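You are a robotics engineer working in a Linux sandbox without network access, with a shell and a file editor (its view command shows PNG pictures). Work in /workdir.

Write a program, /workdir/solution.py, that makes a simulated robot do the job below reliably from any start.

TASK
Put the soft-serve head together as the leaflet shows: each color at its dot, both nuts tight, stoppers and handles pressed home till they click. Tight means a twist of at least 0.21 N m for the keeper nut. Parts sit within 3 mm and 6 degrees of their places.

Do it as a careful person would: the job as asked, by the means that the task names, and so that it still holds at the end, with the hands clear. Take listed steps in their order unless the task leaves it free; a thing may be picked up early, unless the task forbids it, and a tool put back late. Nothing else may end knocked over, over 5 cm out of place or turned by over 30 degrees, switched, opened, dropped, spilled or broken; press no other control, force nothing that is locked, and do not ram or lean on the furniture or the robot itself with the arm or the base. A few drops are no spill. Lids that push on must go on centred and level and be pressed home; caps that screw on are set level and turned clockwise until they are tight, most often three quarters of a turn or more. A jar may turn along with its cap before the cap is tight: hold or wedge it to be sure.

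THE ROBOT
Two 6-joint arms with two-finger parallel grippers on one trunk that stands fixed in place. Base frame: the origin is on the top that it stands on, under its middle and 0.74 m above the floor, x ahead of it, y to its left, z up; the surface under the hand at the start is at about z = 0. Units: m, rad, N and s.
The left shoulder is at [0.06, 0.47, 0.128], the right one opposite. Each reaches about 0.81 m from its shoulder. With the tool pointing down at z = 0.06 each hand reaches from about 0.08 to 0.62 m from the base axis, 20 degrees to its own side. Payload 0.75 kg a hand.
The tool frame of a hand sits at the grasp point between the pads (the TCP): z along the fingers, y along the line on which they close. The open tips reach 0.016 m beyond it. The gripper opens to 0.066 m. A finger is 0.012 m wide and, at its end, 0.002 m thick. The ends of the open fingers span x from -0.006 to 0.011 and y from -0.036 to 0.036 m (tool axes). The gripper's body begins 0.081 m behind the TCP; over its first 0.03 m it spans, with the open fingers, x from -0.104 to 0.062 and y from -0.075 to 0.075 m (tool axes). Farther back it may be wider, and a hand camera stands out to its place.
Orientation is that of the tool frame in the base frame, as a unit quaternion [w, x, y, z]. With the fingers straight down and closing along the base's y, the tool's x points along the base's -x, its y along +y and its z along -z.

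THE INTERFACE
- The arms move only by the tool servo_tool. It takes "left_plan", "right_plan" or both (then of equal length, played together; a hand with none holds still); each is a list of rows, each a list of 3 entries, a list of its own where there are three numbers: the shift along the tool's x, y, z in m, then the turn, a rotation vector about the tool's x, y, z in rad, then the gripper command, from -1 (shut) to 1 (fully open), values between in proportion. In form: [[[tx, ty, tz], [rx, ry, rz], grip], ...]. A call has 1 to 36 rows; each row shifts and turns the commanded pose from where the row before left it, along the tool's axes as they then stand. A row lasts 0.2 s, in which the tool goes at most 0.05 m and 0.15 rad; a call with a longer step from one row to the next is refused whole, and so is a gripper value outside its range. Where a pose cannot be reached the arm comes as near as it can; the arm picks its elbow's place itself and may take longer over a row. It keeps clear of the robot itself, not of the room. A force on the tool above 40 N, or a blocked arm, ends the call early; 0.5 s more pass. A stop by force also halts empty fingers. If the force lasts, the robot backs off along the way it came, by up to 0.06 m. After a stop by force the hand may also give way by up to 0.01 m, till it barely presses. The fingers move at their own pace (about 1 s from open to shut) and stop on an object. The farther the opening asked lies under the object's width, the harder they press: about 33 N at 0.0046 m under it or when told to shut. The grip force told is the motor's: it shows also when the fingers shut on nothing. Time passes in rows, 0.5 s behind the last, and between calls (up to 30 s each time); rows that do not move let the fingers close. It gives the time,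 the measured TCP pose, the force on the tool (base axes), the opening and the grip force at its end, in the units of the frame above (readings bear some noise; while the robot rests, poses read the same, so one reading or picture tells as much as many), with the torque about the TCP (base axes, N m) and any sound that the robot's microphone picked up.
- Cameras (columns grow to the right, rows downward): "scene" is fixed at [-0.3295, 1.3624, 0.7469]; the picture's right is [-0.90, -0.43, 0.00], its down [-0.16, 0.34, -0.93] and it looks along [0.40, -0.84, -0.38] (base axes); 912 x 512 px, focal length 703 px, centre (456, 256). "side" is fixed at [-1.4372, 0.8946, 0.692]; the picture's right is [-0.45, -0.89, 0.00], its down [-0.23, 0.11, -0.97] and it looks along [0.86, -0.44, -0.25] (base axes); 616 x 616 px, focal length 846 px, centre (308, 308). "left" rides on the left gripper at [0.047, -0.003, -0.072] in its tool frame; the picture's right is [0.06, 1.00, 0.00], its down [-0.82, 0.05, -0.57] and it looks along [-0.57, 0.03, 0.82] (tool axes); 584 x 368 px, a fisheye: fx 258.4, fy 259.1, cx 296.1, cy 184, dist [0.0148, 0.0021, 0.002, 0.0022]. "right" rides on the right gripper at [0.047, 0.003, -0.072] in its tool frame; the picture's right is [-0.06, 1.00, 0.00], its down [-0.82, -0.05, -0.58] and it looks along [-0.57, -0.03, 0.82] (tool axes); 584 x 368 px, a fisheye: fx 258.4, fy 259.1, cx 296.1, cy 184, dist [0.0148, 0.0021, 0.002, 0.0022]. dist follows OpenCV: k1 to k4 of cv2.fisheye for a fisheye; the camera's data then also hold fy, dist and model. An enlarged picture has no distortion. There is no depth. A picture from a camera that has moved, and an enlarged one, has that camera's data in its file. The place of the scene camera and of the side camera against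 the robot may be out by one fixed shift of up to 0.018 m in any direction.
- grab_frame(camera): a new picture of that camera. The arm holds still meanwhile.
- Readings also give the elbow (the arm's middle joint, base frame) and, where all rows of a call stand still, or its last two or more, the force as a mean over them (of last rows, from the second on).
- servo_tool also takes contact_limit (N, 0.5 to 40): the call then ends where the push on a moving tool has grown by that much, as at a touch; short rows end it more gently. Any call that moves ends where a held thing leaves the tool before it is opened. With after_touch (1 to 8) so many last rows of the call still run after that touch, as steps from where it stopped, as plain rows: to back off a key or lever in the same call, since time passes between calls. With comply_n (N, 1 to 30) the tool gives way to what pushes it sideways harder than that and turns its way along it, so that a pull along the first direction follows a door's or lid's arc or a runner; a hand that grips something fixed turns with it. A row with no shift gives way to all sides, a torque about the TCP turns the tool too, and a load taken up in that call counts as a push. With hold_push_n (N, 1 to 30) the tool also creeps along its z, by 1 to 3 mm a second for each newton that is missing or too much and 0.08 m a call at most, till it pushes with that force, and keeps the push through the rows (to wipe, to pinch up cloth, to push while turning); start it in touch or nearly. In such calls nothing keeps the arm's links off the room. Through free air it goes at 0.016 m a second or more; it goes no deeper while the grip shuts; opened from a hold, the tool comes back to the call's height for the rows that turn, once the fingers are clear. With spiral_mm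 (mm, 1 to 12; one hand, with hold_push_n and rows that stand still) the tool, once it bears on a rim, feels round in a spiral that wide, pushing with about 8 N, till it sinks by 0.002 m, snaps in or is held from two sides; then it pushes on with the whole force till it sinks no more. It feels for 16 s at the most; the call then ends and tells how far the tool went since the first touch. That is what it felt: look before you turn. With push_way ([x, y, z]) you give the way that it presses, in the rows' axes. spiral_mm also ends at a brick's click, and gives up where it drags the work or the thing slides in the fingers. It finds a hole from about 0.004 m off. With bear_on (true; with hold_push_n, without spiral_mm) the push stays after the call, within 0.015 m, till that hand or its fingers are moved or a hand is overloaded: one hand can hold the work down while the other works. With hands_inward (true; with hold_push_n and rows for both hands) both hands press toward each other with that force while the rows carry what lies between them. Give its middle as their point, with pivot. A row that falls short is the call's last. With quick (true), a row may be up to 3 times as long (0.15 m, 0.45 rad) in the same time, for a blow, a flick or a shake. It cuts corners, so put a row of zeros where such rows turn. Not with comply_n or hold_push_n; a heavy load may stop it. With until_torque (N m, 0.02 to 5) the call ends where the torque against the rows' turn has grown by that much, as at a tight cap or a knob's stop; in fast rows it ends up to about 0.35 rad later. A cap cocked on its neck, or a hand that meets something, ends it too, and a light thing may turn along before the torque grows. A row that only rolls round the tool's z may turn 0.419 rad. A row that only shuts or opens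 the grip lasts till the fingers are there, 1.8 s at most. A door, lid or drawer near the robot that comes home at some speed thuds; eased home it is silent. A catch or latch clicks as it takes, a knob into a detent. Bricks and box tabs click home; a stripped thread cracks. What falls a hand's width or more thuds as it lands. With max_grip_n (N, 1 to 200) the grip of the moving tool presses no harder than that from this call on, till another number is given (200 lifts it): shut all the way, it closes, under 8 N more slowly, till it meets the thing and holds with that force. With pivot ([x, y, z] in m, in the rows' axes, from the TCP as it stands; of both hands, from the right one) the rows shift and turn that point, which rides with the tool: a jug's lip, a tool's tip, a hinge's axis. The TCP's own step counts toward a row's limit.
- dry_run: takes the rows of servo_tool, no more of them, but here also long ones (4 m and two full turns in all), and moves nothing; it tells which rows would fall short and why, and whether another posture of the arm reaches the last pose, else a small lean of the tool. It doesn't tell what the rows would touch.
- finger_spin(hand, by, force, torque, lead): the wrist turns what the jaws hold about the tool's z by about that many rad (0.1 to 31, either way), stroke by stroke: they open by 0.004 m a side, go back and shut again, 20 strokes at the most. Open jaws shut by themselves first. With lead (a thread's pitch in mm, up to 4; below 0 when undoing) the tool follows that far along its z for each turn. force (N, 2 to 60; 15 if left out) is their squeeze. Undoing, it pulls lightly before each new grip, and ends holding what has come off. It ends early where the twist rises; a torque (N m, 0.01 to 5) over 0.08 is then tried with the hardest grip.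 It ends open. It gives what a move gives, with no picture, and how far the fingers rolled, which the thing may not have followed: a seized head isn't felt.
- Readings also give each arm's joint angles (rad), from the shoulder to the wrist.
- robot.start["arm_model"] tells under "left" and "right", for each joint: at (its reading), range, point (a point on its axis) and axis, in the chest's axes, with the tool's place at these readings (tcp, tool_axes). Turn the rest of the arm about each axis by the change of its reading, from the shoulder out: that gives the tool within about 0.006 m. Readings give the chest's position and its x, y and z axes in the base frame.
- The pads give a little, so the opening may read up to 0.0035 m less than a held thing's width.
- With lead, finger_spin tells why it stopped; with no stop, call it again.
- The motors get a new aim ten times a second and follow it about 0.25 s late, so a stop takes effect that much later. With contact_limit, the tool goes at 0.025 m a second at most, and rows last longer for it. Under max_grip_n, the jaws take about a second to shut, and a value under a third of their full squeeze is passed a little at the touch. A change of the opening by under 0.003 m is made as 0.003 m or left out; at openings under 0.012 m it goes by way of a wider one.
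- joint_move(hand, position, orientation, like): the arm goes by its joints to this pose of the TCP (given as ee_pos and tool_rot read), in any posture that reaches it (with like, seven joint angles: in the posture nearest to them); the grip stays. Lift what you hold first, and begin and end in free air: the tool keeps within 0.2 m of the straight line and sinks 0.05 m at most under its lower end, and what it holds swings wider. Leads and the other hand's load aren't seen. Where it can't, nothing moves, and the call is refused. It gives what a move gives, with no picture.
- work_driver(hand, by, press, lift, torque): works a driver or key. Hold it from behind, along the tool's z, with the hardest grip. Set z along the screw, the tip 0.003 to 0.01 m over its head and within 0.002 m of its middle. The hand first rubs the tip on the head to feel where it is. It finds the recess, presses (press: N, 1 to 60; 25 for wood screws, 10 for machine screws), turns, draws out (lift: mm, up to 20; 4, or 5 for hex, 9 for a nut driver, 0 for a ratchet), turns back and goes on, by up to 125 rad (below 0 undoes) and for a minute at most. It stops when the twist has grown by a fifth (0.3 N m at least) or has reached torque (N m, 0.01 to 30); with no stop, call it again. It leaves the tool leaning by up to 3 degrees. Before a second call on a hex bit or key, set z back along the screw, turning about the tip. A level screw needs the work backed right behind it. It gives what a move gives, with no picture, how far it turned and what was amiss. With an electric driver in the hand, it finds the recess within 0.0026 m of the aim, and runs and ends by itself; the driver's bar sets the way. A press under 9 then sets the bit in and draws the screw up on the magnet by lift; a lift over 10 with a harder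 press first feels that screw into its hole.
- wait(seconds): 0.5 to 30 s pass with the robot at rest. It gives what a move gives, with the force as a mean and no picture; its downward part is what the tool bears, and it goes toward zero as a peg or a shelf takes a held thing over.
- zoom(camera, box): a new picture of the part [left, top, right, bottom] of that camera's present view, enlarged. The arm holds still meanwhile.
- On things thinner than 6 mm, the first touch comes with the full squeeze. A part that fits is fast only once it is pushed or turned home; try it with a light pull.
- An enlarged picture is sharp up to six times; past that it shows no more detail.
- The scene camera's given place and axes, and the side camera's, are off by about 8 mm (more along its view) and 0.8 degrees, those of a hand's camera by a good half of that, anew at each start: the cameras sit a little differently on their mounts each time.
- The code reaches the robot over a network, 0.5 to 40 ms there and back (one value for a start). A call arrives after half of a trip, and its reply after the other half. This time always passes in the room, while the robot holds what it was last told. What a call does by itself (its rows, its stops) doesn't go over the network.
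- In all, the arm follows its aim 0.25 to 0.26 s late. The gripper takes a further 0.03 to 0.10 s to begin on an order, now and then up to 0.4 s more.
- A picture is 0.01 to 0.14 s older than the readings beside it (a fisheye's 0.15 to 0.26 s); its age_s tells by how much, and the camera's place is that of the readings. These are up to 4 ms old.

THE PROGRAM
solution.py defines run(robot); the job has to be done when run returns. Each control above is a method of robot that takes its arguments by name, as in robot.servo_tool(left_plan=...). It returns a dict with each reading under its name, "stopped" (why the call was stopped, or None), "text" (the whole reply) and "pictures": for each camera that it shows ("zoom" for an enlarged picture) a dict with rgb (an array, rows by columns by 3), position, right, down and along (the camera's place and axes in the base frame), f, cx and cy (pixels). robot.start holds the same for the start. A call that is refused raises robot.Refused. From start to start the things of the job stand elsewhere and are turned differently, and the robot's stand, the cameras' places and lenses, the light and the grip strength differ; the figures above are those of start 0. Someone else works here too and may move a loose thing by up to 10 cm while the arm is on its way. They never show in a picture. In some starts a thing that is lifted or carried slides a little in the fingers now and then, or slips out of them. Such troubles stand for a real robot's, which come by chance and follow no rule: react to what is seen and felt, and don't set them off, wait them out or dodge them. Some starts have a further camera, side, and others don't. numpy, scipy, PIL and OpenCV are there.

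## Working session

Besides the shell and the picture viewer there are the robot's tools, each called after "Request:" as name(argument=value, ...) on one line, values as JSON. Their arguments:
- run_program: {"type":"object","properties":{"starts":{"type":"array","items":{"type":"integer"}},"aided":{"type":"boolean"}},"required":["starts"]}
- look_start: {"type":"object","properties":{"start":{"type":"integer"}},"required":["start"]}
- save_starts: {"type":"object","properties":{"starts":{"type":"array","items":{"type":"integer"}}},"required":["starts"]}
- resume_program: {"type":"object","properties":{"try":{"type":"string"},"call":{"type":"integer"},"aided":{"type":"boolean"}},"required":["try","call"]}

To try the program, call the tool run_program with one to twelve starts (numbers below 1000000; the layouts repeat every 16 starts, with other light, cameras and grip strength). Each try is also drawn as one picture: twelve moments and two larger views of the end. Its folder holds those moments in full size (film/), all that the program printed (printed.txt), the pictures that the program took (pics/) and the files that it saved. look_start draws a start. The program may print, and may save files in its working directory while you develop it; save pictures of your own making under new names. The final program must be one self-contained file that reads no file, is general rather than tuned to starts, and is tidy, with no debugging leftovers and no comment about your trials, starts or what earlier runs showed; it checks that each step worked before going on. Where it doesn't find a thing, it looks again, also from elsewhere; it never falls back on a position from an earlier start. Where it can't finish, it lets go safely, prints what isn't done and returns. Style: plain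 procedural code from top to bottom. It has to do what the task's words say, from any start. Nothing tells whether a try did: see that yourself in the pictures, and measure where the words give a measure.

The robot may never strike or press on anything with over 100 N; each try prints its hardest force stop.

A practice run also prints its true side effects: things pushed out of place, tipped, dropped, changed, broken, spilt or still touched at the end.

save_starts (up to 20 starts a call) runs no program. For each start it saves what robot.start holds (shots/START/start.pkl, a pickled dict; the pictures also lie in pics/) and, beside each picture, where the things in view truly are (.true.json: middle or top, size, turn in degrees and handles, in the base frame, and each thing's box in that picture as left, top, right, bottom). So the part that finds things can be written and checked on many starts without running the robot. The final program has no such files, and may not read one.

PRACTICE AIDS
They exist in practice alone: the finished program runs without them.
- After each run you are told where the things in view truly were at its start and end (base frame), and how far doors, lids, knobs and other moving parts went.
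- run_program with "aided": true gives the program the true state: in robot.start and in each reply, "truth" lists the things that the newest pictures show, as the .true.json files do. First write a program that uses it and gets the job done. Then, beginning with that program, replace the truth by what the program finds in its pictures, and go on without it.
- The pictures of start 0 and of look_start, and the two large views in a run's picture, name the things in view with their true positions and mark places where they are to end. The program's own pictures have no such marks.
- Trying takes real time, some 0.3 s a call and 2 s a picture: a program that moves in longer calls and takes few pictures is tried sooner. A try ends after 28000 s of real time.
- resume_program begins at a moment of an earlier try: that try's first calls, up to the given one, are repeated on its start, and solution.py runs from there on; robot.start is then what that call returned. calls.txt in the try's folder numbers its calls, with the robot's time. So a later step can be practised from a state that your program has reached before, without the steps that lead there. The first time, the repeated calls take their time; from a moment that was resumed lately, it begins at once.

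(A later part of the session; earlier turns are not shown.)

```bash
cd /workdir; ls; ls src dev exp runs | head -100; wc -l src/*.py dev/*.py
```

```text
dev
exp
pics
runs
shots
show_truth.py
solution.py
src
start0
view
dev:
__pycache__
ba0.py
ba1.py
build.py
cal1.py
cal4.pkl
harness.py
id1.py
layouts.py
prof.py
rb.py
sheet.py
sol.py
tfind.py
tfit.py
thelix.py
tools.py
tprof.py

exp:
collect.py
diag.py

runs:
002_start0
003_start16
004_start0
005_start0
005_start1
005_start2
006_start0
007_start8
008_start0
008_start1
008_start10
008_start11
008_start12
008_start13
008_start14
008_start15
008_start2
008_start3
008_start5
008_start6
009_start6

src:
00_header.py
10_geometry.py
15_solids.py
20_motion.py
30_camera.py
40_measuring.py
45_finding.py
50_looking.py
60_planning.py
    73 src/00_header.py
   123 src/10_geometry.py
   161 src/15_solids.py
   143 src/20_motion.py
   246 src/30_camera.py
   211 src/40_measuring.py
   121 src/45_finding.py
   119 src/50_looking.py
    94 src/60_planning.py
    26 dev/ba0.py
    55 dev/ba1.py
     6 dev/build.py
    30 dev/cal1.py
    35 dev/harness.py
    20 dev/id1.py
    15 dev/layouts.py
    31 dev/prof.py
    88 dev/rb.py
    13 dev/sheet.py
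  1326 dev/sol.py
    28 dev/tfind.py
    40 dev/tfit.py
    19 dev/thelix.py
    11 dev/tools.py
    25 dev/tprof.py
  3059 total
# Notes (persist across compaction / restarts; files >40MB vanish on restart)
Leaflet order: 2 stoppers (rear ledge) -> 3 valves (at dots; brown +y, blue mid, yellow -y) -> 3 springs on stems -> bar -> 2 nuts -> 3 handles.
Head frame: origin on table under middle bore, x to rear. top z=.110, block x+-.028,y+-.112, bores y=0,+-.048 r=.0144; ledge z=.100 to x=.066, holes (.048,+-.062) r=.0063;
 posts y=+-.098 shoulder z=.142, stud top .164; dots on front face z=.0887; block bottom .035.
Arm: commands persist (rows relative to last command). Error = const joint offsets + camera mount (resid .2mm). Friction hysteresis ~1mm horiz, 3mm z; 2-3 corrections give ~.6mm.
Zoom of hand cam = pinhole 584x584 crop, box must lie in picture. Runs are parallel, about real time. Layout = start%16 (hand start poses vary).
Source in src/*.py, `python3 dev/build.py [experiment.py]` concatenates to solution.py (experiment adds dev/harness.py).
```

```bash
cd /workdir; cat src/00_header.py src/10_geometry.py src/15_solids.py
```

```text
"""Puts the soft-serve head together in the leaflet's order: stoppers, valves, springs, bar, nuts, handles."""
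from itertools import permutations, product
from types import SimpleNamespace

import cv2
import numpy as np
from numpy.linalg import inv, norm
from scipy.optimize import least_squares
from scipy.spatial.transform import Rotation

X, Y, Z = np.eye(3)

# The arms
SIDE = {'left': 1, 'right': -1}
UPPER_ARM, FOREARM, HAND_LENGTH, ELBOW_BEND = 0.30585, 0.3, 0.1997, 0.19595
JOINT_LOW = np.array([-2.6, -1.5, 0.42, -2.2, 0.25, -2.98])
JOINT_HIGH = np.array([2.6, 1.15, 2.85, 2.2, 2.12, 2.98])
OPEN = 0.066
# How uncertain each arm is at the start: joint zeros, base shift, camera shift and camera turn
ERROR_SIZE = np.array([0.01] * 3 + [0.04] * 3 + [0.002] * 3 + [0.004] * 3 + [0.007] * 3)
WIDE = [110, 0, 480, 190]  # the part of a hand camera's view that the fingers leave free

# The head, in its own frame: origin on the table under the middle bore, x to the rear
HEAD_TOP, LEDGE_TOP, SHOULDER_TOP, STUD_TOP = 0.110, 0.100, 0.142, 0.164
BORES = (0.048, 0.0, -0.048)
STUDS = (0.098, -0.098)
PORTS = ((0.048, 0.062), (0.048, -0.062))

# The boards on either side: half width, and pegs and sockets as x, y, radius and top
BOARD_TOP = 0.008
BOARDS = {'left': (0.09, [(0.042, y, 0.018, 0.028) for y in (-0.056, 0, 0.056)] + [(-0.042, y, 0.005, 0.02) for y in (-0.056, 0, 0.056)]),
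          'right': (0.10, [(0.042, y, 0.005, 0.02) for y in (-0.06, 0, 0.06)] + [(-0.042, y, 0.01, 0.029) for y in (0.024, 0.072)]
                    + [(-0.042, y, 0.003, 0.018) for y in (-0.024, -0.072)])}
LEAFLET_LEAN = 0.628
BAR_REST = 0.014

# The round parts, from the bottom up: height and radius in mm, and the tint of the band that begins there
PROFILES = {
    'stopper': ((0, 0, 'white'), (0, 4.5, 'white'), (1.5, 6, 'white'), (9.2, 6, 'black'), (10.8, 6, 'white'), (20, 6, 'own'),
                (20, 9, 'own'), (38, 9, 'own'), (40, 7, 'own'), (40, 0, '')),
    'valve': ((0, 0, 'white'), (0, 12, 'white'), (2, 14, 'white'), (54, 14, 'own'), (61, 14, 'own'), (62, 13, 'own'),
              (62, 6, 'own'), (126, 6, 'own'), (128, 4, 'own'), (128, 0, '')),
    'spring': ((0, 0, 'own'), (0, 11, 'own'), (29, 11, 'own'), (29, 0, '')),
    'nut': ((0, 0, 'hole'), (0, 4.3, 'own'), (0, 9.5, 'own'), (4, 9.5, 'own'), (4, 13.5, 'own'), (20, 13.5, 'own'),
            (20, 4.3, 'hole'), (20, 0, '')),
    'handle': ((0, 0, ''), (0, 6.2, 'metal'), (0, 9.7, 'metal'), (14, 9.7, 'own'), (14, 9.45, 'own'), (52, 13, 'own'),
               (62, 13, 'own'), (67, 9, 'own'), (67, 0, '')),
}
TINT_RANK = ('', 'metal', 'white', 'own', 'black', 'hole')  # an edge between two tints is known by the later one
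# Ranges of hue, in degrees, and of saturation
COLOURS = {'red': (-12, 11, 0.42, 2), 'brown': (9, 72, 0.19, 0.63), 'yellow': (38, 68, 0.55, 2), 'blue': (190, 235, 0.36, 2),
           'green': (105, 155, 0.28, 2)}

FLAVOURS = ('brown', 'blue', 'yellow')
LEAST_LIKENESS = {'stopper': 0.55, 'valve': 0.6, 'spring': 0.2, 'bar': 0.5, 'nut': 0.68, 'handle': 0.62}

# Where parts are held, at which angles to their axis, and how far they are lifted before they travel
GRASP_HEIGHT = {'stopper': 0.031, 'valve': 0.112, 'spring': 0.016, 'bar': 0.004, 'nut': 0.013, 'handle': 0.055}
GRASP_ANGLES = {kind: (0, 15, 25, 35, 45, 52, 60, 75, 90, 110, 135, -15, -30, -45, -60, -75, -90, -110, -135) for kind in PROFILES}
GRASP_ANGLES['bar'] = (0, 10, 20, 27, 35, 42, -10, -20, -30)
LIFT = {'stopper': 0.045, 'valve': 0.045, 'spring': 0.04, 'bar': 0.04, 'nut': 0.04, 'handle': 0.04}

# The stretch of table that is searched, cell by cell
CELL = 0.002
TABLE_X, TABLE_Y = np.meshgrid(np.arange(-0.02, 0.66, CELL), np.arange(-0.6, 0.66, CELL), indexing='ij')

arms = {}
world = SimpleNamespace()
rng = np.random.default_rng(0)


class Setback(Exception):
    """A step didn't go as planned."""


# ---------------------------------------------------------------- geometry

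def unit(v):
    return v / (np.linalg.norm(v, axis=-1, keepdims=True) + 1e-12)


def turn(rotvec):
    """Rotation matrices of rotation vectors, with any leading dimensions."""
    rotvec = np.array(rotvec, float)
    return Rotation.from_rotvec(rotvec.reshape(-1, 3)).as_matrix().reshape(rotvec.shape + (3,))


def about(axis, angle):
    return turn(np.multiply.outer(angle, axis))


def frame(rot=np.eye(3), at=(0.0, 0.0, 0.0)):
    rot, at = np.asarray(rot, float), np.asarray(at, float)
    out = np.zeros(np.broadcast_shapes(rot.shape[:-2], at.shape[:-1]) + (4, 4))
    out[..., :3, :3], out[..., :3, 3], out[..., 3, 3] = rot, at, 1.0
    return out


def shifted(pose, by):
    return frame(at=by) @ pose


def from_vector(v):
    v = np.asarray(v, float)
    return frame(turn(v[..., 3:]), v[..., :3])


def to_vector(pose):
    rotvec = Rotation.from_matrix(pose[..., :3, :3].reshape(-1, 3, 3)).as_rotvec()
    return np.concatenate([pose[..., :3, 3], rotvec.reshape(pose.shape[:-2] + (3,))], -1)


def place(pose, points):
    """Points given in a frame (or in many frames), in that frame's parent."""
    return np.asarray(points, float) @ np.swapaxes(pose[..., :3, :3], -1, -2) + pose[..., None, :3, 3]


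def spot(pose, point):
    return pose[..., :3, :3] @ np.asarray(point, float) + pose[..., :3, 3]


def upright(x, y, z=0.0, yaw=0.0):
    return frame(about(Z, yaw), np.stack(np.broadcast_arrays(x, y, z), -1))


def hand_pose(at, heading, lean):
    """Fingers down and leaning toward a heading; a positive lean lowers the camera's side."""
    return frame(about(Z, heading) @ about(Y, np.pi - np.asarray(lean, float)), at)


def grid(*axes):
    return [a.ravel() for a in np.meshgrid(*axes, indexing='ij')]


# ---------------------------------------------------------------- kinematics

def other_hand(hand):
    return 'left' if hand == 'right' else 'right'


def parking_pose(hand):
    return hand_pose([0.27, 0.51 * SIDE[hand], 0.36], 0.15 * SIDE[hand], 0.0)


def shoulder(hand):
    return np.array([0.06, 0.47 * SIDE[hand], 0.128])


def arm_points(hand, q):
    """Elbow, wrist and tool pose at joint angles q (any leading dimensions)."""
    base = about(Z, q[..., 0])
    elbow = shoulder(hand) + UPPER_ARM * (base @ about(Y, q[..., 1] + ELBOW_BEND))[..., 2]
    rot = base @ about(Y, q[..., 1] + q[..., 2])
    wrist = elbow + FOREARM * rot[..., 2]
    rot = rot @ about(Z, q[..., 3]) @ about(Y, q[..., 4]) @ about(Z, q[..., 5])
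    return elbow, wrist, frame(rot, wrist + HAND_LENGTH * rot[..., 2])


def forward(hand, q):
    return arm_points(hand, q)[2]


def inverse(hand, pose):
    """Joint angles, elbow up, for tool poses; beyond reach the arm is stretched toward them."""
    w = pose[..., :3, 3] - HAND_LENGTH * pose[..., :3, 2] - shoulder(hand)
    d = np.linalg.norm(w, axis=-1)
    pitch = np.arctan2(np.hypot(w[..., 0], w[..., 1]), w[..., 2])
    upper = pitch - np.arccos(np.clip((UPPER_ARM**2 + d * d - FOREARM**2) / (2 * UPPER_ARM * d), -1, 1))
    fore = pitch + np.arccos(np.clip((FOREARM**2 + d * d - UPPER_ARM**2) / (2 * FOREARM * d), -1, 1))
    waist = np.arctan2(w[..., 1], w[..., 0])
    r = np.swapaxes(about(Z, waist) @ about(Y, fore), -1, -2) @ pose[..., :3, :3]
    return np.stack([waist, upper - ELBOW_BEND, fore - upper + ELBOW_BEND, np.arctan2(r[..., 1, 2], r[..., 0, 2]),
                     np.arccos(np.clip(r[..., 2, 2], -1, 1)), np.arctan2(r[..., 2, 1], -r[..., 2, 0])], -1)


def joint_room(q):
    """How far the nearest joint is from the end of its useful range; negative outside it."""
    return np.minimum(q - JOINT_LOW, JOINT_HIGH - q).min(-1)


def jacobian(hand, q):
    here, moved = forward(hand, q), forward(hand, q + 1e-5 * np.eye(6))
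    spin = Rotation.from_matrix(moved[:, :3, :3] @ here[:3, :3].T).as_rotvec()
    return np.hstack([moved[:, :3, 3] - here[:3, 3], spin]).T / 1e-5


def true_pose(hand, q, errors=None):
    """Where the tool really is when the motors read q."""
    errors = arms[hand].errors if errors is None else errors
    return shifted(forward(hand, q + errors[:6]), errors[6:9])


def joints_for(hand, pose):
    """What the motors read when the tool really is at this pose."""
    errors = arms[hand].errors
    return inverse(hand, shifted(pose, -errors[6:9])) - errors[:6]


# ---------------------------------------------------------------- solids

def box(pose, low, high):
    low, high = np.array(low), np.array(high)
    return pose @ frame(at=(low + high) / 2), (high - low) / 2, False


def rod(pose, x, y, bottom, top, radius):
    return pose @ frame(at=(x, y, (bottom + top) / 2)), np.array([radius, radius, (top - bottom) / 2]), True


def gap(solid, points):
    """Distances of points from a solid; negative inside it."""
    pose, half, is_round = solid
    d = np.abs((points - pose[:3, 3]) @ pose[:3, :3])
    d = np.stack([np.hypot(d[..., 0], d[..., 1]), d[..., 2]], -1) - half[1:] if is_round else d - half
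    return norm(np.maximum(d, 0), axis=-1) + np.minimum(d.max(-1), 0)


def skin(solid):
    """Points spread through a solid."""
    pose, half, is_round = solid
    points = np.stack(grid(*[np.linspace(-1, 1, 7)] * 3), 1)
    if is_round:
        points[:, :2] /= np.maximum(norm(points[:, :2], axis=1, keepdims=True), 1)
    return place(pose, points * half)


def in_sight(eyes, points, solids):
    """Whether no solid stands between eyes and points."""
    steps = np.geomspace(0.002, 0.2, 22).reshape((-1,) + (1,) * max(eyes.ndim, points.ndim))
    path = points + np.minimum(steps, norm(eyes - points, axis=-1, keepdims=True)) * unit(eyes - points)
    clear = np.ones(path.shape[1:-1], bool)
    for solid in solids:
        clear &= gap(solid, path).min(0) > -0.0005
    return clear


def profile_of(kind):
    """Heights and radii of a round part's corners."""
    return np.array([corner[:2] for corner in PROFILES[kind]]).T / 1000


def length(kind):
    return 0.008 if kind == 'bar' else PROFILES[kind][-1][0] / 1000


def middle(part):
    return spot(part.pose, length(part.kind) / 2 * Z)


def part_solids(kind, pose):
    if kind == 'bar':
        return [box(pose, (-0.015, -0.112, 0), (0.015, 0.112, 0.008))]
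    z, r = profile_of(kind)
    return [rod(pose, 0, 0, z[k], z[k + 1], max(r[k], r[k + 1])) for k in range(len(z) - 1) if z[k + 1] - z[k] > 0.0019]


def head_solids():
    head = world.head
    return ([box(head, (-0.028, -0.112, 0), (0.028, 0.112, HEAD_TOP)), box(head, (0.028, -0.112, 0), (0.066, 0.112, LEDGE_TOP)),
             box(head, (0.066, -0.096, 0.015), (0.082, 0.096, 0.096)), box(head, (-0.041, -0.13, 0), (0.079, 0.13, 0.004))]
            + [rod(head, 0, y, HEAD_TOP, SHOULDER_TOP, 0.009) for y in STUDS]
            + [rod(head, 0, y, SHOULDER_TOP, STUD_TOP, 0.004) for y in STUDS])


def robot_solids():
    """The arms' feet and the camera pole."""
    base = np.eye(4)
    solids = [rod(base, 0, 0, 0, 0.075, 0.055), rod(frame(about(Y, -0.4), 0.08 * Z), 0, 0, -0.03, 0.7, 0.04)]
    for hand in SIDE:
        x, y, _ = shoulder(hand)
        solids += [rod(base, x, y, 0, 0.012, 0.11), rod(base, x, y, 0, 0.17, 0.072), box(base, (-0.16, y - 0.06, 0), (x, y + 0.06, 0.07))]
    return solids


def leaflet_solids(pose):
    """The leaflet leans back from its lower edge, where its frame lies."""
    return [box(pose @ frame(about(Y, LEAFLET_LEAN)), (0, -0.21, 0), (0.03, 0.21, 0.327)), box(pose, (0.05, -0.21, 0), (0.2, 0.21, 0.06))]


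def board_solids(hand, pose):
    half, pegs = BOARDS[hand]
    return [box(pose, (-0.085, -half, 0), (0.085, half, BOARD_TOP))] + [rod(pose, x, y, 0, top, r) for x, y, r, top in pegs]


def finger_points(opening):
    """Corners and edge points of one finger and then the other, in the tool's frame."""
    z, across, outer = grid([0.016, 0.009, 0.002, -0.006, -0.016, -0.028, -0.042, -0.056], np.linspace(-1, 1, 5), [0, 1])
    one = np.stack([0.003 + across * (0.006 + 0.42 * (0.016 - z)), opening / 2 + outer * (0.002 + 0.3 * (0.016 - z)), z], 1)
    return np.stack([one, one * [1, -1, 1]])


def link(start, end, radius):
    way = unit(end - start)
    return rod(frame(turn(unit(np.cross(Z, way)) * np.arccos(way[2])), start), 0, 0, -radius, norm(end - start) + radius, radius)


def arm_solids(hand, q):
    elbow, wrist, pose = arm_points(hand, q)
    return [link(shoulder(hand), elbow, 0.055), link(elbow, wrist, 0.04), box(pose, (-0.125, -0.08, -0.2), (0.065, 0.08, -0.06)),
            box(pose, (-0.03, -0.06, -0.06), (0.035, 0.06, 0.016))]


def fixed_solids():
    """All that is known to stand on the table, but for the loose parts."""
    return head_solids() + robot_solids() + [solid for solids in world.fixtures.values() for solid in solids]


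def loose_solids(but=None):
    return [solid for part in world.parts if part is not but and part.pose is not None for solid in part_solids(part.kind, part.pose)]


def balls(low, high, radius):
    """Balls (x, y, z, radius) that fill a box."""
    axes = [np.linspace(a + radius, b - radius, max(1, int(np.ceil((b - a) / (1.5 * radius)) - 1))) for a, b in zip(low, high)]
    return np.stack(grid(*axes, [radius]), 1)


def hand_balls(opening):
    """The hand in the tool's frame; all but the fingers has some room to spare."""
    fingers = finger_points(opening).reshape(-1, 3)
    body = np.vstack([balls((-0.022, -0.076, -0.094), (0.022, 0.076, -0.064), 0.015), balls((0.036, -0.016, -0.11), (0.066, 0.016, -0.068), 0.015),
                      balls((-0.106, -0.028, -0.132), (-0.02, 0.028, -0.1), 0.016), balls((-0.124, -0.028, -0.16), (-0.06, 0.028, -0.118), 0.018),
                      balls((-0.04, -0.04, -0.24), (0.04, 0.04, -0.09), 0.04)])
    return np.vstack([np.c_[fingers, np.zeros(len(fingers))], body + [0, 0, 0, 0.004]])


def part_balls(kind, pose):
    if kind == 'bar':
        local = balls((-0.015, -0.112, -0.002), (0.015, 0.112, 0.01), 0.006)
    else:
        heights = np.arange(0.006, length(kind) - 0.003, 0.007)
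        local = np.stack([0 * heights, 0 * heights, heights, np.interp(heights, *profile_of(kind))], 1)
    return np.c_[place(pose, local[:, :3]), local[:, 3]]


def clearance(hand, q, shape, solids):
    """How near an arm, with this shape at its end, comes to the table, itself or a solid, for each row of joint angles."""
    elbow, wrist, poses = arm_points(hand, q)
    points, radii = place(poses, shape[:, :3]), shape[:, 3]
    upper, out = (elbow - shoulder(hand))[:, None], points - shoulder(hand)
    own = norm(out - upper * np.clip((out * upper).sum(-1, keepdims=True) / UPPER_ARM ** 2, 0, 1), axis=-1) - 0.05
    least = (np.minimum(points[..., 2], own) - radii).min(1)
    forearm = np.linspace(elbow, wrist, 6, axis=1)
    for solid in solids:
        near = gap(solid, poses[:, :3, 3] - 0.08 * poses[:, :3, 2]) < 0.22
        if near.any():
            least[near] = np.minimum(least[near], (gap(solid, points[near]) - radii).min(1))
        if solid[1].max() > 0.1:
            least = np.minimum(least, gap(solid, forearm).min(1) - 0.045)
    return least


def obstacles(hand, but=None):
    """All that a hand has to keep off, the walls and the unsearched back of the table included."""
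    base, other = np.eye(4), other_hand(hand)
    room = [box(base, (0.69, -1, 0), (1, 1, 1)), box(base, (-1, -1, 0), (1, -0.66, 1)), box(base, (0.6, -1, 0), (1, 1, 0.08))]
    return room + fixed_solids() + loose_solids(but) + arm_solids(other, joints_for(other, parking_pose(other)))
```

```bash
cd /workdir; cat src/20_motion.py src/30_camera.py
```

```text
# ---------------------------------------------------------------- moving

def note(reply):
    """Keeps the readings of a reply."""
    for hand, arm in arms.items():
        w, x, y, z = reply[hand + '_tool_rot']
        arm.read = frame(Rotation.from_quat([x, y, z, w]).as_matrix(), reply[hand + '_ee_pos'])
        arm.q = inverse(hand, arm.read)
        arm.width = reply[hand + '_width']
        arm.force = np.array(reply.get(hand + '_mean force', reply[hand + '_contact_force']))
        arm.torque = np.array(reply[hand + '_wrist_torque'])
    world.reply = reply
    return reply


def tool(hand):
    return true_pose(hand, arms[hand].q)


def play(hand, poses, **options):
    """Sends the commanded pose through poses (as the motors read them), one row each."""
    arm = arms[hand]
    for first in range(0, len(poses), 36):
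        chunk = np.array([arm.command, *poses[first:first + 36]])
        grip = float(np.clip(2 * arm.opening / OPEN - 1, -1, 1))
        rows = [[step[:3].tolist(), step[3:].tolist(), grip] for step in to_vector(inv(chunk[:-1]) @ chunk[1:])]
        note(world.robot.servo_tool(**{hand + '_plan': rows}, **options))
        arm.command = chunk[-1]
        if world.reply['stopped']:
            arm.command = arm.read
            return False
    return True


def straight(start, end, step=0.04):
    shift, spin = end[:3, 3] - start[:3, 3], to_vector(inv(start) @ end)[3:]
    count = int(max(1, np.ceil(norm(shift) / step), np.ceil(norm(spin) / 0.14)))
    part = np.arange(1, count + 1)[:, None] / count
    return list(frame(start[:3, :3] @ turn(part * spin), start[:3, 3] + part * shift))


def joint_rows(hand, route):
    """Tool poses, a row apart, along straight lines in joint space."""
    rows = []
    for a, b in zip(route, route[1:]):
        fine = forward(hand, np.linspace(a, b, 41))
        steps = to_vector(inv(fine[:-1]) @ fine[1:])
        cost = np.maximum(norm(steps[:, :3], axis=1) / 0.044, norm(steps[:, 3:], axis=1) / 0.135)
        along = np.r_[0, np.cumsum(cost + 1e-9)]
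        part = np.interp(np.linspace(0, along[-1], int(along[-1]) + 2)[1:], along, np.linspace(0, 1, 41))
        rows += list(forward(hand, a + part[:, None] * (b - a)))
    return rows


def follow(hand, pose, step=0.03, rest=0, **options):
    """Takes the tool along a straight line to a true pose, allowing for how far it now trails its command."""
    arm = arms[hand]
    end = forward(hand, joints_for(hand, pose) + inverse(hand, arm.command) - arm.q)
    return play(hand, straight(arm.command, end, step) + [end] * rest, **options)


def nudge(hand, by, step=0.04, rest=0, **options):
    end = shifted(arms[hand].command, by)
    return play(hand, straight(arms[hand].command, end, step) + [end] * rest, **options)


def set_fingers(hand, opening, **options):
    arms[hand].opening = opening
    return play(hand, [arms[hand].command], **options)


def swing(hand, route, rest=0):
    """Takes the arm through joint angles."""
    rows = joint_rows(hand, [inverse(hand, arms[hand].command), *route])
    arms[hand].parked = False
    if not play(hand, rows + rows[-1:] * rest):
        raise Setback(world.reply['stopped'])
    if np.abs(arms[hand].q - route[-1]).max() > 0.2:
        raise Setback('the arm fell short')


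def carried_shape(hand):
    arm = arms[hand]
    shape = hand_balls(max(arm.width, arm.opening))
    shape = np.vstack([shape[:160].reshape(16, 5, 2, 4)[:, ::2].reshape(-1, 4), shape[160:]])
    return shape if arm.part is None else np.vstack([shape, part_balls(arm.part.kind, arm.held)])


def find_route(hand, goal):
    """Joint angles to pass through to a goal, well clear of everything; None if there is no such way."""
    shape, solids = carried_shape(hand), obstacles(hand, arms[hand].part)
    ends = np.array([arms[hand].q, goal])
    ends_at, ends_clear = forward(hand, ends), clearance(hand, ends + arms[hand].errors[:6], shape, solids)

    def is_free(route):
        q = np.vstack([np.linspace(a, b, int(np.abs((b - a) * [60, 60, 45, 25, 25, 15]).max()) + 2) for a, b in zip(route, route[1:])])
        away = norm(forward(hand, q)[:, None, :3, 3] - ends_at[:, :3, 3], axis=2)
        wanted = np.minimum((np.minimum(ends_clear, 0.012) - 0.003 + 0.25 * away).min(1), 0.028)
        return joint_room(q[5:]).min(initial=1) > -0.05 and np.all(clearance(hand, q + arms[hand].errors[:6], shape, solids) > wanted)

    def raised(pose, height, inward):
        at = pose[:3, 3] + (shoulder(hand) - pose[:3, 3]) * [inward, inward, 0]
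        return inverse(hand, frame(pose[:3, :3], [at[0], at[1], max(at[2], height)]))

    routes = [ends]
    for height, inward in zip(*grid((0.14, 0.22, 0.28, 0.34), (0, 0.1, 0.25))):
        first, last = (raised(pose, height, inward) for pose in ends_at)
        routes += [[ends[0], first, goal], [ends[0], last, goal], [ends[0], first, last, goal]]
    for _ in range(60):
        first, last = (raised(pose, rng.uniform(0.1, 0.34), rng.uniform(-0.05, 0.1)) for pose in ends_at)
        routes.append([ends[0], first, (first + last) / 2 + rng.normal(size=6) * 0.3 - [0, 0.2, 0, 0, 0, 0], last, goal])
    return next((route[1:] for route in routes if is_free(route)), None)


def travel(hand, goal, rest=0):
    """Takes an arm to joint angles, with the other one out of the way."""
    other = other_hand(hand)
    if not arms[other].parked:
        park(other)
    route = find_route(hand, goal)
    if route is None:
        raise Setback('no free way for the arm')
    swing(hand, route, rest)


def park(hand):
    goal = joints_for(hand, parking_pose(hand))
    route = find_route(hand, goal)
    if route is None:
        raise Setback('no free way to park the arm')
    swing(hand, route)
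    arms[hand].parked = True


def reset_posture(hand):
    """Parks an arm that is in free air by its joints, elbow up, whatever its posture is."""
    q = inverse(hand, parking_pose(hand))
    x, y, z, w = Rotation.from_matrix(parking_pose(hand)[:3, :3]).as_quat().tolist()
    like = np.insert(q * [-SIDE[hand], 1, 1, -SIDE[hand], 1, -SIDE[hand]], 2, 0.0)
    note(world.robot.joint_move(hand=hand, position=parking_pose(hand)[:3, 3].tolist(), orientation=[w, x, y, z], like=like.tolist()))
    arms[hand].command, arms[hand].parked = parking_pose(hand), True


# ---------------------------------------------------------------- pictures

def camera_mount(hand, errors=None):
    errors = arms[hand].errors if errors is None else errors
    return arms[hand].mount @ from_vector(errors[9:15])


def camera(hand):
    return tool(hand) @ camera_mount(hand)


def camera_of(view):
    return true_pose(view.hand, view.q) @ camera_mount(view.hand)


def snap(hand, box=WIDE):
    """An undistorted picture of a part of a hand camera's view."""
    picture = world.robot.zoom(camera=hand, box=[float(edge) for edge in box])['pictures']['zoom']
    view = SimpleNamespace(hand=hand, q=arms[hand].q, width=arms[hand].width, rgb=picture['rgb'], f=picture['f'],
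                           centre=np.array([picture['cx'], picture['cy']]) - 0.5)
    view.smooth = cv2.GaussianBlur(view.rgb.astype(np.float32), (0, 0), 0.8)
    view.camera = camera_of(view)
    return view


def snap_at(hand, points, margin):
    """An enlarged picture that holds these points and a margin (in m) around them."""
    lens = arms[hand].lens
    local = place(inv(camera(hand)), points)
    off_axis = np.arccos(unit(local)[:, 2:])
    pixels = np.array([lens['cx'], lens['cy']]) + lens['f'] * off_axis * unit(local[:, :2])
    pad = max(margin * lens['f'] / norm(local, axis=1).min(), 30)
    size = np.array(lens['rgb'].shape[1::-1])
    low, high = np.clip(pixels.min(0) - pad, 0, size - 40), np.clip(pixels.max(0) + pad, 40, size)
    return snap(hand, [*low, *high])


def project(view, points, camera=None):
    camera = view.camera if camera is None else camera
    local = (points - camera[:3, 3]) @ camera[:3, :3]
    return view.centre + view.f * local[..., :2] / np.maximum(local[..., 2:], 1e-3)


def pixels_per_mm(view, point):
    return view.f / (1000 * max((point - view.camera[:3, 3]) @ view.camera[:3, 2], 0.03))


def rays(view, pixels):
    local = (np.asarray(pixels, float) - view.centre) / view.f
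    return unit(np.concatenate([local, np.ones_like(local[..., :1])], -1)) @ view.camera[:3, :3].T


def on_level(view, pixels, height):
    way = rays(view, pixels)
    return view.camera[:3, 3] + way * (height - view.camera[2, 3]) / np.minimum(way[..., 2:], -1e-3)


def sample(image, pixels, outside=np.nan):
    """Interpolated values of a float image at a two-dimensional array of pixels."""
    pixels = np.clip(pixels, -9, 9999).astype(np.float32)
    return cv2.remap(image, pixels[..., 0], pixels[..., 1], cv2.INTER_LINEAR, borderValue=(outside,) * 3)


def edge_pixels(view, pose, points, tangents, outward):
    """Where a thing's edge points show in a picture, and the outward normals there."""
    pixels, ahead, beyond = project(view, place(pose, [points, points + 1e-4 * tangents, points + 1e-4 * outward]))
    normals = unit(ahead - pixels)[:, ::-1] * [1, -1]
    return pixels, normals * np.where(((beyond - pixels) * normals).sum(1, keepdims=True) < 0, -1, 1)


def find_edges(view, pixels, normals, reach, signed):
    """The strongest edge within reach of each pixel along its normal; signed edges go from bright to dark."""
    steps = np.arange(-reach - 1.5, reach + 1.6, 0.5)
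    profile = sample(view.smooth, pixels[:, None] + steps[:, None] * normals[:, None])
    change = np.nan_to_num(profile[:, :-4] - profile[:, 4:])
    strength = change.mean(2) if signed else norm(change, axis=2) / np.sqrt(3)
    best, each = strength[:, 1:-1].argmax(1) + 1, np.arange(len(pixels))
    before, peak, after = (strength[each, best + k] for k in (-1, 0, 1))
    offset = steps[2:-2][best] + 0.25 * np.clip((before - after) / (before - 2 * peak + after - 1e-6), -2, 2)
    return pixels + offset[:, None] * normals, (peak > 7) & (peak >= before) & (peak >= after)


def fit_outline(views, outline, pose, spread, reaches, signed=False):
    """Moves a pose till its outline lies on the pictures' edges. Also gives the share of points that found an edge.

    outline(view, pose) gives points, tangents and outward normals in the thing's own frame, and spread is how far
    each of the six coordinates may be off. Every picture but the last may be out by a fraction of a millimetre.
    """
    slack = [0.5 * pixels_per_mm(view, pose[:3, 3]) for view in views[:-1]] + [1e-3]
    start, pull = pose, 1 / np.square(np.r_[spread, np.repeat(slack, 2)])
    step = np.zeros(len(pull))
    for reach in reaches:
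        found, count = [], 0
        for k, view in enumerate(views):
            points, tangents, outward = outline(view, pose)
            pixels, normals = edge_pixels(view, pose, points, tangents, outward)
            keep = np.all((pixels > 2) & (pixels < len(view.rgb) - 3), axis=1)
            if keep.any():
                edges, good = find_edges(view, pixels[keep] + step[6 + 2 * k:8 + 2 * k], normals[keep], reach, signed)
                found.append((k, points[keep][good], edges[good], normals[keep][good]))
                count += keep.sum()

        def misses(step):
            moved = start @ from_vector(step[:6])
            return np.concatenate([np.zeros(0)] + [
                ((project(views[k], place(moved, points)) + step[6 + 2 * k:8 + 2 * k] - edges) * normals).sum(1)
                for k, points, edges, normals in found])

        for _ in range(4):
            miss = misses(step)
            slope = np.stack([(misses(step + 1e-6 * way) - miss) / 1e-6 for way in np.eye(len(step))], 1)
            weight = 1 / (1 + (miss / (0.2 * reach)) ** 2) / (0.5 * reach) ** 2
            step = step - np.linalg.solve(slope.T * weight @ slope + np.diag(pull), slope.T @ (weight * miss) + pull * step)
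        pose = start @ from_vector(step[:6])
    return pose, (np.abs(misses(step)) < 0.4 * reaches[-1]).sum() / max(count, 20)


def circle_outline(centre, radius, count):
    """A level circle whose normals point to its middle."""
    angle = np.arange(count) * 2 * np.pi / count
    radial = np.stack([np.cos(angle), np.sin(angle), 0 * angle], 1)
    return np.stack([centre + radius * radial, np.cross(Z, radial), -radial])


def line_outline(start, end, outward, count):
    points = np.array(start) + np.linspace(0.04, 0.96, count)[:, None] * np.subtract(end, start)
    return np.stack(np.broadcast_arrays(points, unit(np.subtract(end, start)), outward))


# ---------------------------------------------------------------- the head, and calibration on it

def head_outline(view, pose):
    pieces = [circle_outline([0, y, HEAD_TOP], 0.0144, 30) for y in BORES]
    pieces += [circle_outline([x, y, LEDGE_TOP], 0.0063, 16) for x, y in PORTS]
    for side in (1, -1):
        y = 0.112 * side
        pieces += [line_outline([-0.028, y, HEAD_TOP], [0.028, y, HEAD_TOP], side * Y, 12),
                   line_outline([0.033, y, LEDGE_TOP], [0.066, y, LEDGE_TOP], side * Y, 8)]
    for x, z in ((-0.028, HEAD_TOP), (0.028, HEAD_TOP), (0.066, LEDGE_TOP)):
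        pieces.append(line_outline([x, -0.112, z], [x, 0.112, z], np.sign(x) * X, 30))
    return np.concatenate(pieces, 1)


def match_head(view):
    """The head's rough pose, from a template of its white top with the dark bores."""
    cell = 0.002
    x, y = np.meshgrid(np.arange(0.05, 0.68, cell), np.arange(-0.42, 0.42, cell), indexing='ij')
    top = sample(view.smooth.min(2), project(view, np.stack([x, y, 0 * x + HEAD_TOP], -1)), 100.0)
    a, b = np.meshgrid(*[np.arange(-65, 66) * cell] * 2, indexing='ij')
    best = (-1, None)
    for yaw in np.radians(np.arange(-45, 46, 3)):
        u, v = a * np.cos(yaw) + b * np.sin(yaw), b * np.cos(yaw) - a * np.sin(yaw)
        holes = np.any([np.hypot(u, v - y) < 0.0144 for y in BORES], 0)
        white = (np.abs(u - 0.019) < 0.047) & (np.abs(v) < 0.112) & ~holes
        template = np.zeros(a.shape)
        for region, weight in ((white, 1), (holes, -0.6), ((np.abs(u - 0.025) < 0.053) & (np.abs(v) < 0.124) & ~white & ~holes, -0.4)):
            template[region] = weight / region.sum()
        score = cv2.filter2D(top, -1, template.astype(np.float32))
        at = np.unravel_index(score.argmax(), score.shape)
        if score[at] > best[0]:
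            best = (score[at], upright(x[at], y[at], 0, yaw))
    return best[1]


def sight_head(view, guesses):
    """Measures the head's pose in a picture and keeps it for the calibration."""
    spread = [0.03] * 3 + [0.1] * 3
    pose, share = max((fit_outline([view], head_outline, guess, spread, (10, 7, 5, 3, 2, 2), signed=True)
                       for guess in guesses), key=lambda fit: fit[1])
    if share < 0.55:
        return False
    world.sightings.append((view.hand, view.q, inv(view.camera) @ pose))
    return True


def calibrate():
    """Finds the head's pose and both arms' errors that explain all sightings of the head."""
    def unpack(x):
        return upright(x[0], x[1], 0, x[2]), dict(zip(SIDE, x[3:].reshape(2, -1) * ERROR_SIZE))

    def misses(x):
        head, errors = unpack(x)
        out = [x[3:]]
        for hand in SIDE:
            mine = [sighting for sighting in world.sightings if sighting[0] == hand]
            if mine:
                q, seen = np.array([s[1] for s in mine]), np.array([s[2] for s in mine])
                top = frame(at=HEAD_TOP * Z)
                miss = to_vector(inv(head @ top) @ true_pose(hand, q, errors[hand]) @ camera_mount(hand, errors[hand]) @ seen @ top)
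                out.append((miss / [0.0003, 0.0003, 0.0004, 0.003, 0.003, 0.0015]).ravel())
        return np.concatenate(out)

    yaw = np.arctan2(world.head[1, 0], world.head[0, 0])
    start = np.r_[world.head[:2, 3], yaw, np.concatenate([arms[hand].errors / ERROR_SIZE for hand in SIDE])]
    world.head, errors = unpack(least_squares(misses, start, loss='soft_l1', f_scale=2.0, x_scale='jac').x)
    for hand in SIDE:
        arms[hand].errors = errors[hand]


def viewing_poses(target, distance, heading, lean, roll):
    """Tool poses whose camera has the target in the free part of its view."""
    rot = hand_pose(np.zeros(3), heading, lean)[..., :3, :3] @ about(Z, roll)
    sight = rot @ unit(np.array([-0.15, 0, 1]))
    return frame(rot, target - np.asarray(distance)[..., None] * sight - rot @ [0.047, 0, -0.072])


def heading_to(hand, point):
    away = np.asarray(point)[:2] - shoulder(hand)[:2]
    return np.arctan2(away[1], away[0])


def learn_arm(hand):
    """Looks at the head from very different postures, to learn where the tool and its camera really are."""
    greys = [np.full((1, 3), 128.0)]
    for distance, aside, lean, roll in ((0.33, 0.0, 0.6, 0.0), (0.24, -0.5, 0.45, 1.2), (0.22, 0.0, 0.35, 2.5),
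                                        (0.22, 0.7, 0.7, 1.0), (0.20, 0.0, 0.3, -0.2), (0.22, -0.7, 0.7, -1.0),
                                        (0.23, 0.0, 0.4, -2.5), (0.30, 0.4, 0.9, -0.9)):
        target = spot(world.head, [0.015, 0, HEAD_TOP])
        poses = viewing_poses(target, distance, heading_to(hand, target) + aside, lean + np.arange(0, 0.5, 0.05), roll)
        q = joints_for(hand, poses)
        usable = np.flatnonzero((joint_room(q) > 0.05) & (poses[:, 2, 3] > 0.205))
        if len(usable):
            swing(hand, [q[usable[0]]], rest=2)
            view = snap(hand)
            pixels = view.smooth[:300:6, ::6].reshape(-1, 3)
            greys.append(pixels[(pixels.min(1) > 60) & (pixels.max(1) < 235) & (pixels.min(1) > 0.7 * pixels.max(1))])
            known = sum(sighting[0] == hand for sighting in world.sightings) > 3
            if (known and sight_head(view, [world.head])) or sight_head(view, [match_head(view), world.head]):
                calibrate()
    greys = np.vstack(greys)
    arms[hand].grey = np.median(greys / greys.mean(1, keepdims=True), 0).astype(np.float32)
    return sum(sighting[0] == hand for sighting in world.sightings) >= 4


def begin(robot):
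    world.robot, world.sightings, world.head = robot, [], upright(0.34, 0.02)
    world.fixtures, world.parts = {}, []
    for hand in SIDE:
        arms[hand] = SimpleNamespace(errors=np.zeros(len(ERROR_SIZE)), opening=OPEN, lens=robot.start['pictures'][hand], part=None, parked=False)
    note(robot.start)
    for arm in arms.values():
        axes = np.array([arm.lens[key] for key in ('right', 'down', 'along')]).T
        arm.mount = inv(arm.read) @ frame(Rotation.from_matrix(axes).as_matrix(), arm.lens['position'])
        arm.command = arm.read
```

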